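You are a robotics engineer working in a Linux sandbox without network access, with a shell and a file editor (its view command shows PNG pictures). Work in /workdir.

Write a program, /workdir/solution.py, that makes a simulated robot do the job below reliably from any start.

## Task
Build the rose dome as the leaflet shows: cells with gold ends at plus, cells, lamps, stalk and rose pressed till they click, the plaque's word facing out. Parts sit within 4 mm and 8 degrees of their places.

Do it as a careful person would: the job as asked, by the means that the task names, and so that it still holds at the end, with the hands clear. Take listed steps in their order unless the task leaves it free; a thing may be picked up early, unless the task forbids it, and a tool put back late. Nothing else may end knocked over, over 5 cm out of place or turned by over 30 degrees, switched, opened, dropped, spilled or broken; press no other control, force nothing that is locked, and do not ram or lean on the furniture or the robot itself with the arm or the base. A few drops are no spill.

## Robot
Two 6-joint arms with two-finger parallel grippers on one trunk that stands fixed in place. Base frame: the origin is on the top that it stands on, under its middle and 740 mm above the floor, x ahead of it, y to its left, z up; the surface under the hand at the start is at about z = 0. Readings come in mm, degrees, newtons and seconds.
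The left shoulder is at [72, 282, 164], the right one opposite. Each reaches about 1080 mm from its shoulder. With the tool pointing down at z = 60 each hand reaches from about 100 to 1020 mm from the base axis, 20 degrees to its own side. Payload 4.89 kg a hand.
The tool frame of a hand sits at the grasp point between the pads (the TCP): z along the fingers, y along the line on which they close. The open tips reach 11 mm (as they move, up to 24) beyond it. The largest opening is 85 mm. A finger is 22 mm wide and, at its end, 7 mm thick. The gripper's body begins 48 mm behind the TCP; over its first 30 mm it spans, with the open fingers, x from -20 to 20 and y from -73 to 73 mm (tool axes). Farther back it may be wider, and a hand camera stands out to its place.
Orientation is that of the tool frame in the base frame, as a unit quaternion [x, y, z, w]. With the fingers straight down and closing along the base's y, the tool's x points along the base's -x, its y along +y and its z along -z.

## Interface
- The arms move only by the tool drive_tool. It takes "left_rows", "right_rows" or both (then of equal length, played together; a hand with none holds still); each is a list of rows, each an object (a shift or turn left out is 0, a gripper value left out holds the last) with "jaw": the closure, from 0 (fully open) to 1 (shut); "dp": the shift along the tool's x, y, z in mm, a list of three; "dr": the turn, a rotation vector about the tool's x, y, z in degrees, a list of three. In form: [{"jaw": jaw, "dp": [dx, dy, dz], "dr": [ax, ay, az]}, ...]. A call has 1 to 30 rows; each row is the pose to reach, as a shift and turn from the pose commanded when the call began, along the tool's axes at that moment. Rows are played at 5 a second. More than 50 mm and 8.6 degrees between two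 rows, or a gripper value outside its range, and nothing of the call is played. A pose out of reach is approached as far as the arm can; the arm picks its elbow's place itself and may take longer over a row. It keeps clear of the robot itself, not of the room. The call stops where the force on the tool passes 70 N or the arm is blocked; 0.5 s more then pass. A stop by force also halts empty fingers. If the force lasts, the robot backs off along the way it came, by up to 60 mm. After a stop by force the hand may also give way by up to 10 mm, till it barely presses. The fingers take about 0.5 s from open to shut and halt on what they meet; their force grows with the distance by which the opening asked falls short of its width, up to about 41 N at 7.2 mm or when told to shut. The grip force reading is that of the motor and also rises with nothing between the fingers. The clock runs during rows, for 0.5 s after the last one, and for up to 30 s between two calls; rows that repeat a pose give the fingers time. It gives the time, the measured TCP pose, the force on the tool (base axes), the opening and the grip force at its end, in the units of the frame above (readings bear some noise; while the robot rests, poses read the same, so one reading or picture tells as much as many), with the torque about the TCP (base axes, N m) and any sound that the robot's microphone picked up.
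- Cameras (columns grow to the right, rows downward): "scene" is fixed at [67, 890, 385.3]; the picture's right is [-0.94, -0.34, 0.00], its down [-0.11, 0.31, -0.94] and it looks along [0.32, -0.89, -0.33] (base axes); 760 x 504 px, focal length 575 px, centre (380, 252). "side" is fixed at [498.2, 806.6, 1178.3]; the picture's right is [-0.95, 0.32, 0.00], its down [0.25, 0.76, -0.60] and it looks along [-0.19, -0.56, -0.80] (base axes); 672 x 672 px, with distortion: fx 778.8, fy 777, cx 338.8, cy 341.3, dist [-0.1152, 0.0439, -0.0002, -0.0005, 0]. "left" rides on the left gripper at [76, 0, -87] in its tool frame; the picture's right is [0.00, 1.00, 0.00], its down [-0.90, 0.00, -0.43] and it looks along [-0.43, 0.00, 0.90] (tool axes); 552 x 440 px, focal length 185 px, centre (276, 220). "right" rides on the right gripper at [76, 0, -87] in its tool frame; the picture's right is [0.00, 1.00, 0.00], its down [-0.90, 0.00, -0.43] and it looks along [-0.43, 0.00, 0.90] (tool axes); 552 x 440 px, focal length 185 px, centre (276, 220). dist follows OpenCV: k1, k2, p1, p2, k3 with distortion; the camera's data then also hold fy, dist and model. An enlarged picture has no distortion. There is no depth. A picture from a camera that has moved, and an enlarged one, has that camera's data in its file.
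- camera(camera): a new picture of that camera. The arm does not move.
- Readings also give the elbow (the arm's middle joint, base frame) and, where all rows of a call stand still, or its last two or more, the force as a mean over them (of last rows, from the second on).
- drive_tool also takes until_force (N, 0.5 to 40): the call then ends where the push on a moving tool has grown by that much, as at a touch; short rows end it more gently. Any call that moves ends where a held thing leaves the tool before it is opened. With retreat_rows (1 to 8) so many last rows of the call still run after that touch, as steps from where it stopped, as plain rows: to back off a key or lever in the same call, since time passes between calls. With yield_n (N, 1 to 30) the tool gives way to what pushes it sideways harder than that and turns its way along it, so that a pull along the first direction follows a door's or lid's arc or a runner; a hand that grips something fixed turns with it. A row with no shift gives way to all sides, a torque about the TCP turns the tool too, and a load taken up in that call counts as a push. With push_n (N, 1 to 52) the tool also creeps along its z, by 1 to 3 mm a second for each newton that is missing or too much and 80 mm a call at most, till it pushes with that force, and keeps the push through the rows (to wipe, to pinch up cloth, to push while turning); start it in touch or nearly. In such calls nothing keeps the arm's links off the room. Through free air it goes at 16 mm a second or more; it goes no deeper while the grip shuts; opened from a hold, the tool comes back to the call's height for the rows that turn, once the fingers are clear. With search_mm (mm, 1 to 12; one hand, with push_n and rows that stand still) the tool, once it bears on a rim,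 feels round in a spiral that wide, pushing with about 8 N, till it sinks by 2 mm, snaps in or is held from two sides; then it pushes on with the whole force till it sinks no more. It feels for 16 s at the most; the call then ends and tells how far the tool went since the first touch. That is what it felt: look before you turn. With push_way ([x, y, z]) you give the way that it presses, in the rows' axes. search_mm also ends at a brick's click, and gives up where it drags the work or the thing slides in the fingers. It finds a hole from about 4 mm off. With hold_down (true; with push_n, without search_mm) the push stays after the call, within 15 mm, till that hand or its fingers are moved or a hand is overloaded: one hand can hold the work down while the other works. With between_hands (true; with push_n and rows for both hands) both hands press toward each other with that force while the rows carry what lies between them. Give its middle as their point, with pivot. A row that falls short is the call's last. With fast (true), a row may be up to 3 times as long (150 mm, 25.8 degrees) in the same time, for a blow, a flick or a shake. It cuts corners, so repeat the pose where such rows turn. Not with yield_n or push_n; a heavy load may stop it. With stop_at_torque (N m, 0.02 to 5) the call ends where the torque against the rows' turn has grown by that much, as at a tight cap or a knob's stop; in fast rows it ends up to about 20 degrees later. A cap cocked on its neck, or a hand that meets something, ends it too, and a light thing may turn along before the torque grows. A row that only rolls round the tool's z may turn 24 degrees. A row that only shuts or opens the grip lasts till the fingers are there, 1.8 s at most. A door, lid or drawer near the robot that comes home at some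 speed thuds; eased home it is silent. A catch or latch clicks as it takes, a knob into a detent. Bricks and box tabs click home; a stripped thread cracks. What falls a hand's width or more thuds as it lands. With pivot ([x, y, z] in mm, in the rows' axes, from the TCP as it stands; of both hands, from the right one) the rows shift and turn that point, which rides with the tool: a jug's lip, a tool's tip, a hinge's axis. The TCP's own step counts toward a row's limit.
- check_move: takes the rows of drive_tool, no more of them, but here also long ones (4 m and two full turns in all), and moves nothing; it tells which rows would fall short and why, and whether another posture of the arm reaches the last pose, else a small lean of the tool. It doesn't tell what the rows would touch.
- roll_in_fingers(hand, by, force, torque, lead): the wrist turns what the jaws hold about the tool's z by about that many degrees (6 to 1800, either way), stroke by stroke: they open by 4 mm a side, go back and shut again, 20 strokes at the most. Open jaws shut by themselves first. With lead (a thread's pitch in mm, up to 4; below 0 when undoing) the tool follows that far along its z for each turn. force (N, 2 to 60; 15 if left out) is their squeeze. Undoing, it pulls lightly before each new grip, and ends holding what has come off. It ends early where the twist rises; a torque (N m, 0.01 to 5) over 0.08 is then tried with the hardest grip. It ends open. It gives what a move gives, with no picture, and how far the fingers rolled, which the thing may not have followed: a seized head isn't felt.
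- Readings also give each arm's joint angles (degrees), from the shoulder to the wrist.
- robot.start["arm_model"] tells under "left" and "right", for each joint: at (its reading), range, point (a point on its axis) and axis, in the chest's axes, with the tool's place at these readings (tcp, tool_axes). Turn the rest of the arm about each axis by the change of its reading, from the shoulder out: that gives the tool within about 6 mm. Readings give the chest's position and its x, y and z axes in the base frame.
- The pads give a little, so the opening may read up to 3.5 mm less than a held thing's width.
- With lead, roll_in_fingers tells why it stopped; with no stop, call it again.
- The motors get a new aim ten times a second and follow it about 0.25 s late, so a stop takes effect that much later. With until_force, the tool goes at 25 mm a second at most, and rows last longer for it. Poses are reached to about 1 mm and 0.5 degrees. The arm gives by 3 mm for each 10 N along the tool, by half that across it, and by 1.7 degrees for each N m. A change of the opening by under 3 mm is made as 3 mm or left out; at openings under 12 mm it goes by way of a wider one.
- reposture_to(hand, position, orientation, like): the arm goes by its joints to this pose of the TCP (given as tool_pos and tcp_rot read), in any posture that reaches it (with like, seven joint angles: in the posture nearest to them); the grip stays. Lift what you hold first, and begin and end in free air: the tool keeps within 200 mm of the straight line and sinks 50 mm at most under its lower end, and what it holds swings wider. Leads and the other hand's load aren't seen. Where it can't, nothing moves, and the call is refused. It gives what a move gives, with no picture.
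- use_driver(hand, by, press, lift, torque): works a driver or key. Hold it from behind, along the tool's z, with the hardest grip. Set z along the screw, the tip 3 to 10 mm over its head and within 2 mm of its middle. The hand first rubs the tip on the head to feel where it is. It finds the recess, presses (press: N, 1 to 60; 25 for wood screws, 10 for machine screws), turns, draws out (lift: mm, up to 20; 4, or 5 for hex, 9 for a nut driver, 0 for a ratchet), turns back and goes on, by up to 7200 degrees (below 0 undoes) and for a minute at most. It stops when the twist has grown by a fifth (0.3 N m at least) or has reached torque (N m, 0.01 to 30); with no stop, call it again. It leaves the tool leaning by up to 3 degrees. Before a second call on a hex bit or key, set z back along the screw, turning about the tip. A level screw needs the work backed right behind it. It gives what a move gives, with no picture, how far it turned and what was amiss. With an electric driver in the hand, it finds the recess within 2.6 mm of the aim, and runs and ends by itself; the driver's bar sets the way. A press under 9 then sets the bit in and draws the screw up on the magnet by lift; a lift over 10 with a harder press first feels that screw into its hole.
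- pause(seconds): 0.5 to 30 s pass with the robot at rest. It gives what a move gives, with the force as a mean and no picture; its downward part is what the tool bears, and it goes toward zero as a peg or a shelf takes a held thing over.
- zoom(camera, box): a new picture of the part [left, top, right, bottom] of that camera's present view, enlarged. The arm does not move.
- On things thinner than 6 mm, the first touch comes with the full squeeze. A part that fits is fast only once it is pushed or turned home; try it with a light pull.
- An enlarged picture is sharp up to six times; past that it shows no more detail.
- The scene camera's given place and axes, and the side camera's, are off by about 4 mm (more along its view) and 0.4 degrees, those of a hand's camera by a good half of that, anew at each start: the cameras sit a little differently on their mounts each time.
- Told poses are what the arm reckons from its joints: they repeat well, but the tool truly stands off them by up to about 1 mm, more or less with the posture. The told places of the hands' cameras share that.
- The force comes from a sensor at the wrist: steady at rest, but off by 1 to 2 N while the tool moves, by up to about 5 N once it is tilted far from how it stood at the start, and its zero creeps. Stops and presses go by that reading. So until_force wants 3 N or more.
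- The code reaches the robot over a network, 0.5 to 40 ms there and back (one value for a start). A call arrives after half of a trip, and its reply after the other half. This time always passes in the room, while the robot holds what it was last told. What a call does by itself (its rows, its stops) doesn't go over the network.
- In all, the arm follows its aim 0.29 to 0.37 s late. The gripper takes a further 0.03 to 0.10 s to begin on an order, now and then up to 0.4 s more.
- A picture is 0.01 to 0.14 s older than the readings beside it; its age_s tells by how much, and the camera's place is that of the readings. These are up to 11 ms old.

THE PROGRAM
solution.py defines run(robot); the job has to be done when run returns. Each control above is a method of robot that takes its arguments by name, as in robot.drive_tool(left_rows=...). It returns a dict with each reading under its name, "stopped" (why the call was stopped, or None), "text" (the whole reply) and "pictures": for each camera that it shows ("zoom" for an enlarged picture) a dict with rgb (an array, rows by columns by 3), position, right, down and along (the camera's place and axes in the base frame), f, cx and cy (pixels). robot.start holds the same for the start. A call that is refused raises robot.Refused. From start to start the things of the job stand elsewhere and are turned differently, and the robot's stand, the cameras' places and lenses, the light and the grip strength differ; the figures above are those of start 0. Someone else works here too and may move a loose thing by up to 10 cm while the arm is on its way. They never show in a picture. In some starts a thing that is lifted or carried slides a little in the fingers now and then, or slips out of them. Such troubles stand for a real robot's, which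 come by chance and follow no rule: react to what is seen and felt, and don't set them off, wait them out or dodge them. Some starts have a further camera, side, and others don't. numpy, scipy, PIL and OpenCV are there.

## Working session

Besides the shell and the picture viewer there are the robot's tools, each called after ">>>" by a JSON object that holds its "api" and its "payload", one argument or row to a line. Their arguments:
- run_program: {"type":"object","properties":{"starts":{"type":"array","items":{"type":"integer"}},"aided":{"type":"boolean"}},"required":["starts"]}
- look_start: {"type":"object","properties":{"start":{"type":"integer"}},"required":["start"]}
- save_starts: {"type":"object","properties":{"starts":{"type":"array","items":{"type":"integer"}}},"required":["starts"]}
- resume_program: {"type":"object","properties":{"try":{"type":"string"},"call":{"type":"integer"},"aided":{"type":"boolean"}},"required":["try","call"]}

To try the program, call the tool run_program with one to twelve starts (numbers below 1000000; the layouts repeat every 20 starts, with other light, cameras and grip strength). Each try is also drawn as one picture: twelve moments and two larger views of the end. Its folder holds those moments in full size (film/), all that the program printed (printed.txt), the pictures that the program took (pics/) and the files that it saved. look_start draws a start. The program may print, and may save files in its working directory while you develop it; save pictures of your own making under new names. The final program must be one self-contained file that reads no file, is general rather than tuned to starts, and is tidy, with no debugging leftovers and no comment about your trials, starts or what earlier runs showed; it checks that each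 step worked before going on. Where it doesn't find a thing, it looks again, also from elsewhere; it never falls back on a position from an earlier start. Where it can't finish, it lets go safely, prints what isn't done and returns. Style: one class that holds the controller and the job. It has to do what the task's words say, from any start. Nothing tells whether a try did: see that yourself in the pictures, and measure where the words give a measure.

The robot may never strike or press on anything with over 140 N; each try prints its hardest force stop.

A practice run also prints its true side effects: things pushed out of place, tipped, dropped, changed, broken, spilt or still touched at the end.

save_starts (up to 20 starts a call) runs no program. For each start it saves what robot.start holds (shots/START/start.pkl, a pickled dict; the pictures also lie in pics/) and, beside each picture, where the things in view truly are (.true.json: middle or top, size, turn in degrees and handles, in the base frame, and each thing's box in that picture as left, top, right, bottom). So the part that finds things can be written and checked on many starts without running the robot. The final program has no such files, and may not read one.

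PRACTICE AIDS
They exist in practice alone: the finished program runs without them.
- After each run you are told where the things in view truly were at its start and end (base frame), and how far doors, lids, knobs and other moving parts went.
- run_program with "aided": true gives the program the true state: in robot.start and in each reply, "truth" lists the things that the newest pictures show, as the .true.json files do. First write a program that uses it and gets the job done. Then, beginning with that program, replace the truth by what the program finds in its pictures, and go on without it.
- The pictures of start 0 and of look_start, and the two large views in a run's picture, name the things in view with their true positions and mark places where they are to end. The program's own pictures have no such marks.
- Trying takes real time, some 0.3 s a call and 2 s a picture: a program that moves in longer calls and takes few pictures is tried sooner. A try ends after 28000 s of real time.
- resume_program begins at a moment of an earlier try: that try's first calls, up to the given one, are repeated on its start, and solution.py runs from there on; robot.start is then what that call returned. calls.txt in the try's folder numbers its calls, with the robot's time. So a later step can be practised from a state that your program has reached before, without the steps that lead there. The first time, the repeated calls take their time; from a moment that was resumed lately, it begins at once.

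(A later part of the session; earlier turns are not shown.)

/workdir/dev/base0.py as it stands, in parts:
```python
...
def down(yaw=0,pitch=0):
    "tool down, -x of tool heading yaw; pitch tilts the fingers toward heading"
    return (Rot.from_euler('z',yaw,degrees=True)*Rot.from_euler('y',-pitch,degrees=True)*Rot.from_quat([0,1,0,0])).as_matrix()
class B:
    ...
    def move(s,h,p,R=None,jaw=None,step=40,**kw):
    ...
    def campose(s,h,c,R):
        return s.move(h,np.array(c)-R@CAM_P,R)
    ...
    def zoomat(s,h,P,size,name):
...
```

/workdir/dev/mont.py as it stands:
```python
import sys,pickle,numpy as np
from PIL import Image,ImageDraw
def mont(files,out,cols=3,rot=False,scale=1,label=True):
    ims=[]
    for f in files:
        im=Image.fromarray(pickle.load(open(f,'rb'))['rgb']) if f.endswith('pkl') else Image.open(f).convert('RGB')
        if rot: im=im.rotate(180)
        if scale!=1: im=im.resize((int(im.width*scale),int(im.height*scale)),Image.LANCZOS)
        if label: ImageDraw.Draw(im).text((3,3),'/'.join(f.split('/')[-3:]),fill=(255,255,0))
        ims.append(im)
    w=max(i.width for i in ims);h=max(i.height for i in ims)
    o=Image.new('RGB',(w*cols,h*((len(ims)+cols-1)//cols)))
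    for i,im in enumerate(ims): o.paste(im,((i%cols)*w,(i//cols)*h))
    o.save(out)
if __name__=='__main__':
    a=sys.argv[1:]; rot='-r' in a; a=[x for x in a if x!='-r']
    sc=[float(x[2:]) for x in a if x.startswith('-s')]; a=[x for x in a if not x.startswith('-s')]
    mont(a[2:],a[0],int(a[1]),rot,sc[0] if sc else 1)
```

View /workdir/pics/m.png

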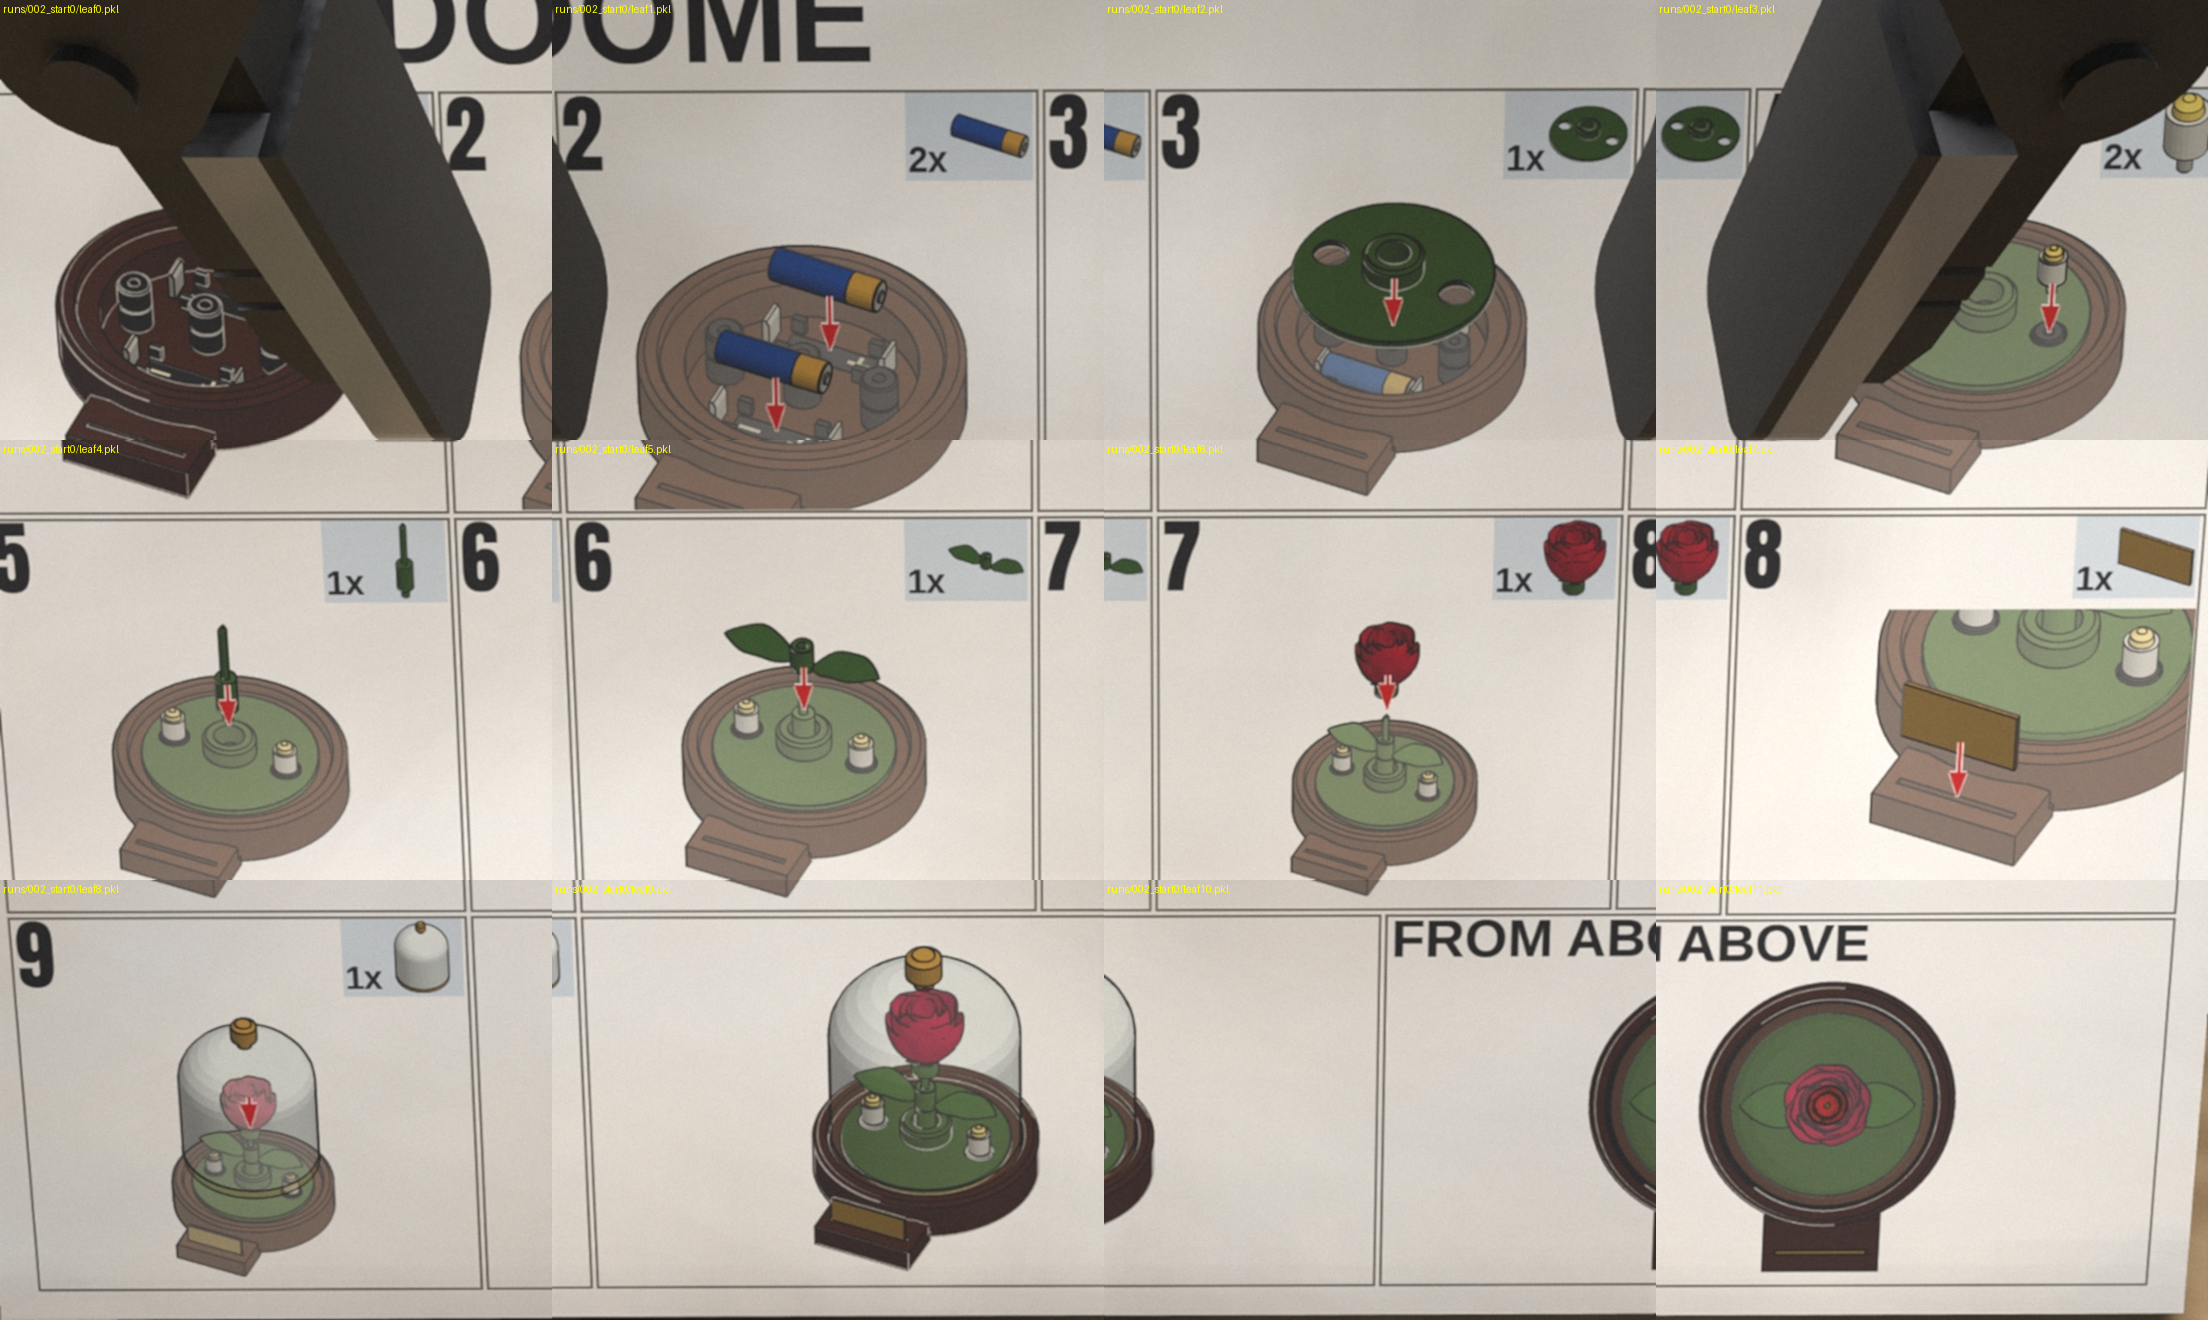

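```bash
cd /workdir; cat dev/base0.py > solution.py; cat >> solution.py <<'E'
def look(b,h,P,dist,elev,az,size,name):
    "camera at dist from P, looking toward heading az, elev below horizontal"
    R=down(az,64.5-elev)
    al=R@CAM_R[:,2]
    c=np.array(P)-al*dist
    b.campose(h,c,R); b.campose(h,c,R)
    b.zoomat(h,P,size,name)
def run(robot):
    b=B(robot)
    print(robot.start['truth'])
    b.move('left',[450,300,330])
    look(b,'left',[279,19,15],250,90,0,220,'base_top')
    b.zoomat('left',[279,19,15],110,'base_top2')
    look(b,'left',[279,19,15],230,55,-20,200,'base_o1')
    b.zoomat('left',[279,19,15],110,'base_o1b')
    look(b,'left',[279,19,15],230,45,-63,200,'base_o2')
    b.zoomat('left',[279,19,15],110,'base_o2b')
    b.move('left',[400,300,250],down())
    look(b,'left',[226,310,15],200,90,0,80,'cell_top')
    b.zoomat('left',[290,350,15],200,'board_top')
    look(b,'left',[354,335,15],200,90,0,60,'lamp_top')
    look(b,'left',[434,261,16],200,90,0,140,'deck_top')
    look(b,'left',[434,261,16],220,35,0,140,'deck_o')
    b.zoomat('left',[354,335,15],60,'lamp_o')
    b.move('left',[400,300,250],down())
    look(b,'left',[226,310,15],220,45,189-360+10,80,'cell_o')
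    b.move('left',[400,300,300],down())
    look(b,'right',[355,-336,17],250,90,0,130,'leaf_top')
    look(b,'right',[255,-270,22],250,90,0,80,'plaque_top')
    look(b,'right',[224,-167,35],250,90,0,80,'rose_top')
    b.zoomat('right',[335,-155,48],80,'stalk_top')
    b.move('right',[400,-236,330],down())
    look(b,'right',[494,-249,88],330,90,0,180,'dome_top')
    b.move('right',[400,-236,330],down())
    look(b,'right',[335,-155,48],250,30,-90,110,'stalk_o')
    b.zoomat('right',[224,-167,35],90,'rose_o')
    b.zoomat('right',[494,-249,88],220,'dome_o')
    b.zoomat('right',[355,-336,17],120,'leaf_o')
    b.zoomat('right',[255,-270,22],80,'plaque_o')
    b.move('right',[400,-236,330],down())
    look(b,'right',[255,-270,22],200,55,0,80,'plaque_o2')
    b.move('right',[400,-236,330],down())
    b.move('right',[400,-236,330],down(-90))
    look(b,'right',[255,-270,22],200,55,-160,80,'plaque_o3')
E
```

```text
(no output)
```

>>> {"api": "run_program", "payload": {
  "starts": [0],
  "aided": true
}}

```text
start 0: the program ran to its end; ended at 67 s after 89 calls; force stops 0; side effects: none; picture: runs/003_start0/film.png
truly, at the start (base frame, mm): dome base middle [279.0, 19.0, 15.0], turned -63.0 degrees; moss deck middle [434.0, 261.0, 16.0], turned -2.0 degrees; rose leaf collar middle [355.0, -336.0, 17.0], turned -135.0 degrees; brass plaque middle [255.0, -270.0, 22.0], turned -90.0 degrees; clear dome middle [494.0, -249.0, 88.0], turned -31.0 degrees; battery cell middle [212.0, 399.0, 15.0], turned -81.0 degrees; battery cell middle [226.0, 310.0, 15.0], turned -81.0 degrees; lamp plug middle [342.0, 391.0, 15.0], turned 46.0 degrees; lamp plug middle [354.0, 335.0, 15.0], turned 91.0 degrees; rose stalk middle [335.0, -155.0,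 48.0], turned -90.0 degrees; velvet rose head middle [224.0, -167.0, 35.0], turned 142.0 degrees; rose dome trimmings board middle [360.0, -230.0, 11.0], turned -90.0 degrees; rose dome leaflet middle [629.0, 70.0, 133.0], turned -90.0 degrees; rose dome parts board middle [327.0, 371.0, 10.0], turned -81.0 degrees
truly, at the end (base frame, mm): dome base middle [279.0, 19.0, 15.0], turned -63.0 degrees; moss deck middle [434.0, 261.0, 16.0], turned -2.0 degrees; rose leaf collar middle [355.0, -336.0, 17.0], turned -135.0 degrees; brass plaque middle [255.0, -270.0, 22.0], turned -90.0 degrees; clear dome middle [494.0, -249.0, 88.0], turned -31.0 degrees; battery cell middle [212.0, 399.0, 15.0], turned -81.0 degrees; battery cell middle [226.0, 310.0, 15.0], turned -81.0 degrees; lamp plug middle [342.0, 391.0, 15.0], turned 46.0 degrees; lamp plug middle [354.0, 335.0, 15.0], turned 91.0 degrees; rose stalk middle [335.0, -155.0, 48.0], turned -90.0 degrees; velvet rose head middle [224.0, -167.0, 35.0], turned 142.0 degrees; rose dome trimmings board middle [360.0, -230.0, 11.0], turned -90.0 degrees; rose dome parts board middle [327.0, 371.0, 10.0], turned -81.0 degrees; rose dome leaflet middle [629.0, 70.0, 133.0], turned -90.0 degrees
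 -0.8645, -0.5025]), 'f': 1620.9, 'cx': 963.8, 'cy': 255.0, 'age_s': 0.027} (440, 552, 3) [166, 191, 229, 241]
dome_o {'position': array([337.4,  60.7, 173.4]), 'right': array([ 1.    , -0.0067,  0.0043]), 'down': array([-0.007 , -0.5024,  0.8646]), 'along': array([-0.0036, -0.8646, -0.5025]), 'f': 773.6, 'cx': -117.1, 'cy': 21.4, 'age_s': 0.054} (440, 552, 3) [304, 215, 436, 320]
leaf_o {'position': array([337.4,  60.7, 173.4]), 'right': array([ 1.    , -0.0066,  0.0042]), 'down': array([-0.0069, -0.5024,  0.8646]), 'along': array([-0.0035, -0.8646, -0.5024]), 'f': 1938.0, 'cx': 192.2, 'cy': -73.3, 'age_s': 0.023} (440, 552, 3) [258, 227, 310, 269]
plaque_o {'position': array([337.4,  60.7, 173.4]), 'right': array([ 1.    , -0.0065,  0.0042]), 'down': array([-0.0068, -0.5024,  0.8646]), 'along': array([-0.0035, -0.8646, -0.5024]), 'f': 2466.5, 'cx': 829.3, 'cy': -13.3, 'age_s': 0.05} (440, 552, 3) [214, 221, 255, 254]
move right [ 400 -236  330] -> [ 401.2 -236.   329.7] rot err 0.28 None [0.4, -0.2, -0.4] 85.1 [8.0, -17.6, 0.0, 107.2, 89.6, 89.8, 8.0] []
move right [ 229.6 -270.   112.6] -> [ 232.5 -270.1  117.3] rot err 0.56 None [0.4, -0.3, 0.1] 85.1 [6.8, -50.5, 0.0, 154.3, 112.8, 91.3, 6.7] []
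move right [ 229.6 -270.   112.6] -> [ 232.7 -270.   117.6] rot err 0.65 None [0.3, -0.1, 0.0] 85.1 [6.8, -50.3, 0.0, 154.2, 112.7, 91.3, 6.8] []
plaque_o2 {'position': array([ 144.9, -269.8,  192.1]), 'right': array([ 6.0e-04,  1.0e+00, -3.7e-03]), 'down': array([0.8245, 0.0016, 0.5659]), 'along': array([ 0.5659, -0.0034, -0.8245]), 'f': 1379.6, 'cx': 279.7, 'cy': 261.0, 'age_s': 0.028} (440, 552, 3) [239, 185, 312, 244]
move right [ 400 -236  330] -> [ 399.6 -236.   331.1] rot err 0.41 None [0.2, -0.2, -0.5] 85.1 [8.2, -17.9, 0.0, 107.3, 89.7, 90.1, 8.1] []
move right [ 400 -236  330] -> [ 399.7 -236.1  329.9] rot err 0.08 None [0.2, 0.2, -0.5] 85.1 [8.1, -17.8, 0.0, 107.3, 89.5, 90.0, 98.0] []
move right [ 278.9 -261.3  112.6] -> [ 277.7 -260.7  111.9] rot err 0.37 None [0.7, 0.1, 0.1] 85.1 [8.0, -22.8, 0.0, 141.6, 109.4, 91.6, 168.4] []
move right [ 278.9 -261.3  112.6] -> [ 279.4 -261.6  113.8] rot err 0.39 None [0.4, 0.1, -0.3] 85.1 [8.4, -22.6, 0.0, 141.3, 109.4, 92.1, 168.3] []
plaque_o3 {'position': array([ 363.3, -230.4,  187. ]), 'right': array([ 0.3472, -0.9378,  0.0027]), 'down': array([-0.7695, -0.2832,  0.5725]), 'along': array([-0.5361, -0.2009, -0.8199]), 'f': 1379.6, 'cx': 287.2, 'cy': 223.7, 'age_s': 0.051} (440, 552, 3) [238, 190, 311, 249]
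```

>>> {"api": "look_start", "payload": {
  "start": 4
}}

```text
time: 0.0
left_tool_pos: [519.7, 211.0, 290.1]
left_tcp_rot: [0.0, 1.0, 0.0, -0.001]
left_contact_force: [0.0, 0.0, 0.0]
left_ft_torque: [0.0, 0.0, 0.0]
left_width: 85.1
left_finger_force: 0.0
left_joint angles: [9.1, -0.1, 0.0, 98.4, 98.2, 90.0, 9.1]
left_elbow: [58.1, 413.0, 589.0]
right_tool_pos: [518.4, -215.0, 289.1]
right_tcp_rot: [0.0, 1.0, 0.0, -0.001]
right_contact_force: [0.0, 0.0, 0.0]
right_ft_torque: [0.0, 0.0, 0.0]
right_width: 85.1
right_finger_force: 0.1
right_joint angles: [8.6, -0.5, 0.0, 98.9, 98.4, 90.0, 8.6]
right_elbow: [55.1, -414.0, 588.7]
chest position: [-0.0, -0.1, 164.0]
chest axes: [[1.0, 0.0, 0.0], [0.0, 1.0, 0.0], [0.0, 0.0, 1.0]]
pictures: runs/004_start4/pics/000_scene.png, runs/004_start4/pics/000_right.png, runs/004_start4/pics/000_left.png, runs/004_start4/pics/000_side.png
```

```bash
cd /workdir; R=runs/003_start0; grep -E "^move" $R/printed.txt | cut -c1-200; head -1 $R/printed.txt; python3 dev/mont.py pics/m.png 3 $R/base*.pkl; python3 dev/mont.py pics/m2.png 4 $R/{cell,board,lamp,deck}*.pkl;  python3 dev/mont.py pics/m3.png 4 $R/{leaf,plaque,rose,stalk,dome}*.pkl
```

```text
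move left [450 300 330] -> [448.8 300.1 329.7] rot err 0.23 None [-0.2, 0.6, 1.3] 85.1 [-2.1, -14.8, 0.0, 105.3, 90.7, 90.0, -2.1] []
move left [310.1  19.  153.8] -> [309.6  19.1 155. ] rot err 0.31 None [1.4, -0.1, -0.1] 85.1 [34.1, 10.1, 0.0, 106.0, 94.1, 76.0, 31.2] []
move left [310.1  19.  153.8] -> [311.3  19.6 154.2] rot err 0.35 None [1.7, -0.5, -0.1] 85.1 [33.8, 10.1, 0.0, 106.2, 94.4, 75.9, 31.0] []
move left [239.   33.6 130.1] -> [238.6  33.  129.3] rot err 0.56 None [-0.2, -0.5, 0.6] 85.1 [49.9, -5.1, 0.0, 131.9, 135.4, 95.1, 29.8] []
move left [239.   33.6 130.1] -> [238.6  33.6 130.2] rot err 0.42 None [-0.7, -0.4, 0.6] 85.1 [49.6, -5.2, 0.0, 131.5, 134.3, 94.7, 29.0] []
move left [250.9  74.2 121. ] -> [251.2  74.4 121. ] rot err 0.25 None [-0.5, -0.5, 0.0] 85.1 [35.5, -14.7, 0.0, 145.5, 148.2, 81.3, -25.9] []
move left [250.9  74.2 121. ] -> [251.2  74.3 121.1] rot err 0.25 None [-0.1, -0.4, 0.2] 85.1 [35.5, -14.8, 0.0, 145.5, 148.3, 81.2, -26.0] []
move left [400 300 250] -> [401.4 299.2 249.4] rot err 0.38 None [-0.6, 0.9, -0.1] 85.1 [-2.2, -20.5, 0.0, 120.9, 100.3, 90.1, -2.6] []
move left [257.1 310.  103.8] -> [256.2 309.3 103.7] rot err 0.19 None [1.5, -0.3, 0.5] 85.1 [-4.7, -18.7, 0.0, 139.6, 95.5, 91.8, -4.1] []
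move left [257.1 310.  103.8] -> [257.3 309.8 104. ] rot err 0.19 None [0.9, -0.6, 0.8] 85.1 [-4.7, -18.6, 0.0, 139.5, 95.6, 91.9, -4.1] []
move left [385.1 335.  103.8] -> [385.9 334.8 102.3] rot err 0.70 None [0.4, -0.3, -0.7] 85.1 [-6.6, 1.1, 0.0, 124.0, 99.3, 92.8, -6.4] []
move left [385.1 335.  103.8] -> [385.4 334.5 104.7] rot err 0.51 None [0.6, -0.8, 0.1] 85.1 [-6.4, 0.7, 0.0, 124.1, 99.3, 93.1, -5.5] []
move left [465.1 261.  104.8] -> [464.7 260.9 105.2] rot err 0.19 None [1.4, -1.4, -0.4] 85.1 [2.7, 13.0, 0.0, 109.7, 97.3, 88.8, 2.4] []
move left [465.1 261.  104.8] -> [464.7 261.1 105.1] rot err 0.31 None [1.5, -1.0, -0.1] 85.1 [2.6, 12.9, 0.0, 109.8, 97.4, 88.6, 2.3] []
move left [362.8 261.  103.9] -> [363.3 261.5 103.4] rot err 0.17 None [-0.5, 1.3, 0.0] 85.1 [7.2, -18.5, 0.0, 158.8, 169.6, 93.5, 6.4] []
move left [362.8 261.  103.9] -> [363.2 261.3 103.3] rot err 0.21 None [-1.0, 1.1, 0.3] 85.1 [7.3, -18.5, 0.0, 158.7, 169.3, 93.6, 6.4] []
move left [400 300 250] -> [398.8 298.5 251.6] rot err 0.47 None [-0.5, 0.5, -0.6] 85.1 [-1.9, -21.0, 0.0, 120.9, 100.1, 90.3, -2.1] []
move left [277.9 327.9 113.9] -> [277.8 327.5 113.2] rot err 0.24 None [1.1, 0.0, 0.1] 85.1 [-13.9, -24.2, 0.0, 141.1, 97.5, 88.1, -175.1] []
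move left [277.9 327.9 113.9] -> [278.  327.6 114.2] rot err 0.19 None [0.8, -0.2, -0.1] 85.1 [-13.9, -24.3, 0.0, 141.0, 97.3, 88.1, -175.0] []
move left [400 300 300] -> [400.5 299.5 299.9] rot err 0.47 None [-1.1, -0.9, 0.5] 85.1 [-1.9, -21.5, 0.0, 114.0, 92.6, 90.5, -2.0] []
move right [ 386.1 -336.   155.8] -> [ 385.7 -336.5  155.9] rot err 0.26 None [1.8, 0.3, 0.4] 85.1 [-6.9, -3.7, 0.0, 119.5, 90.7, 92.8, -6.2] []
move right [ 386.1 -336.   155.8] -> [ 386.6 -335.1  156.3] rot err 0.31 None [1.5, 0.3, 0.4] 85.1 [-6.5, -3.2, 0.0, 119.0, 90.2, 93.0, -5.7] []
move right [ 286.1 -270.   160.8] -> [ 285.2 -270.8  159.5] rot err 0.52 None [1.4, 0.1, -0.4] 85.1 [2.9, -15.9, 0.0, 128.7, 87.5, 89.1, 2.3] []
move right [ 286.1 -270.   160.8] -> [ 286.8 -270.7  161.8] rot err 0.44 None [1.5, 0.0, -0.1] 85.1 [2.5, -15.5, 0.0, 128.1, 86.7, 88.7, 2.2] []
move right [ 255.1 -167.   173.8] -> [ 254.5 -166.2  172.7] rot err 0.19 None [1.3, 0.1, -0.1] 85.1 [20.5, -11.6, 0.0, 123.8, 88.2, 81.5, 18.6] []
move right [ 255.1 -167.   173.8] -> [ 255.9 -167.1  173.7] rot err 0.17 None [1.0, 0.1, -0.2] 85.1 [20.1, -11.7, 0.0, 123.7, 88.0, 81.4, 18.2] []
move right [ 400 -236  330] -> [ 399.8 -236.8  331.1] rot err 0.43 None [0.1, 0.2, -0.4] 85.1 [7.9, -17.9, 0.0, 107.2, 89.4, 89.9, 8.2] []
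move right [ 525.1 -249.   306.8] -> [ 524.6 -248.3  306.6] rot err 0.48 None [1.6, 0.3, 0.0] 85.1 [3.9, 13.1, 0.0, 78.4, 66.2, 88.7, 3.8] []
move right [ 525.1 -249.   306.8] -> [ 524.9 -249.7  307.3] rot err 0.17 None [1.1, 0.2, -0.2] 85.1 [3.6, 13.1, 0.0, 78.3, 65.9, 88.3, 3.3] []
move right [ 400 -236  330] -> [ 400.  -236.2  329.1] rot err 0.41 None [1.1, -0.1, 0.1] 85.1 [8.1, -17.9, 0.0, 107.5, 89.9, 90.0, 7.8] []
move right [335.  -50.4 144.4] -> [333.8 -50.  145.2] rot err 0.32 None [0.3, -1.0, -0.5] 85.1 [48.2, 17.0, 0.0, 100.4, 90.0, 112.2, 143.5] []
move right [335.  -50.4 144.4] -> [336.  -50.9 144.4] rot err 0.45 None [-0.5, -0.8, 0.0] 85.1 [47.9, 17.0, 0.0, 100.5, 90.6, 112.2, 143.8] []
move right [ 400 -236  330] -> [ 401.2 -236.   329.7] rot err 0.28 None [0.4, -0.2, -0.4] 85.1 [8.0, -17.6, 0.0, 107.2, 89.6, 89.8, 8.0] []
move right [ 229.6 -270.   112.6] -> [ 232.5 -270.1  117.3] rot err 0.56 None [0.4, -0.3, 0.1] 85.1 [6.8, -50.5, 0.0, 154.3, 112.8, 91.3, 6.7] []
move right [ 229.6 -270.   112.6] -> [ 232.7 -270.   117.6] rot err 0.65 None [0.3, -0.1, 0.0] 85.1 [6.8, -50.3, 0.0, 154.2, 112.7, 91.3, 6.8] []
move right [ 400 -236  330] -> [ 399.6 -236.   331.1] rot err 0.41 None [0.2, -0.2, -0.5] 85.1 [8.2, -17.9, 0.0, 107.3, 89.7, 90.1, 8.1] []
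move right [ 400 -236  330] -> [ 399.7 -236.1  329.9] rot err 0.08 None [0.2, 0.2, -0.5] 85.1 [8.1, -17.8, 0.0, 107.3, 89.5, 90.0, 98.0] []
move right [ 278.9 -261.3  112.6] -> [ 277.7 -260.7  111.9] rot err 0.37 None [0.7, 0.1, 0.1] 85.1 [8.0, -22.8, 0.0, 141.6, 109.4, 91.6, 168.4] []
move right [ 278.9 -261.3  112.6] -> [ 279.4 -261.6  113.8] rot err 0.39 None [0.4, 0.1, -0.3] 85.1 [8.4, -22.6, 0.0, 141.3, 109.4, 92.1, 168.3] []
[{'name': 'dome base', 'centre': [279.0, 19.0, 15.0], 'size': [140.0, 167.0, 30.0], 'yaw': -63.0, 'tilt': 0, 'foot_top_z': [0.0, 30.0]}, {'name': 'moss deck', 'centre': [434.0, 261.0, 16.0], 'size': [104.0, 106.0, 18.0], 'yaw': -2.0, 'tilt': 8, 'foot_top_z': [-1.0, 34.0]}, {'name': 'rose leaf collar', 'centre': [355.0, -336.0, 17.0], 'size': [96.0, 26.0, 17.0], 'yaw': -135.0, 'tilt': 0, 'foot_top_z': [8.0, 25.0]}, {'name': 'brass plaque', 'centre': [255.0, -270.0, 22.0], 'size': [50.0, 2.0, 28.0], 'yaw': -90.0, 'tilt': 0, 'foot_top_z': [8.0, 36.0]}, {'name': 'clear dome', 'centre': [494.0, -249.0, 88.0], 'size': [118.0, 118.0, 160.0], 'yaw': -31.0, 'tilt': 0, 'foot_top_z': [8.0, 168.0]}, {'name': 'battery cell', 'centre': [212.0, 399.0, 15.0], 'size': [50.0, 14.0, 14.0], 'yaw': -81.0, 'tilt': 11, 'foot_top_z': [7.0, 23.0]}, {'name': 'battery cell', 'centre': [226.0, 310.0, 15.0], 'size': [50.0, 14.0, 14.0], 'yaw': -81.0, 'tilt': 11, 'foot_top_z': [7.0, 23.0]}, {'name': 'lamp plug', 'centre': [342.0, 391.0, 15.0], 'size': [14.0, 14.0, 29.0], 'yaw': 46.0, 'tilt': 90, 'foot_top_z': [8.0, 22.0]}, {'name': 'lamp plug', 'centre': [354.0, 335.0, 15.0], 'size': [14.0, 14.0, 29.0], 'yaw': 91.0, 'tilt': 90, 'foot_top_z': [8.0, 22.0]}, {'name': 'rose stalk', 'centre': [335.0, -155.0, 48.0], 'size': [13.0, 13.0, 76.0], 'yaw': -90.0, 'tilt': 0, 'foot_top_z':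 [10.0, 86.0]}, {'name': 'velvet rose head', 'centre': [224.0, -167.0, 35.0], 'size': [50.0, 49.0, 53.0], 'yaw': 142.0, 'tilt': 0, 'foot_top_z': [8.0, 61.0]}, {'name': 'rose dome trimmings board', 'centre': [360.0, -230.0, 11.0], 'size': [240.0, 300.0, 21.0], 'yaw': -90.0, 'tilt': 0, 'foot_top_z': [0.0, 21.0]}, {'name': 'rose dome leaflet', 'centre': [629.0, 70.0, 133.0], 'size': [420.0, 193.0, 265.0], 'yaw': -90.0, 'tilt': 0, 'foot_top_z': [0.0, 265.0]}, {'name': 'rose dome parts board', 'centre': [327.0, 371.0, 10.0], 'size': [240.0, 300.0, 20.0], 'yaw': -81.0, 'tilt': 0, 'foot_top_z': [0.0, 20.0]}]
```

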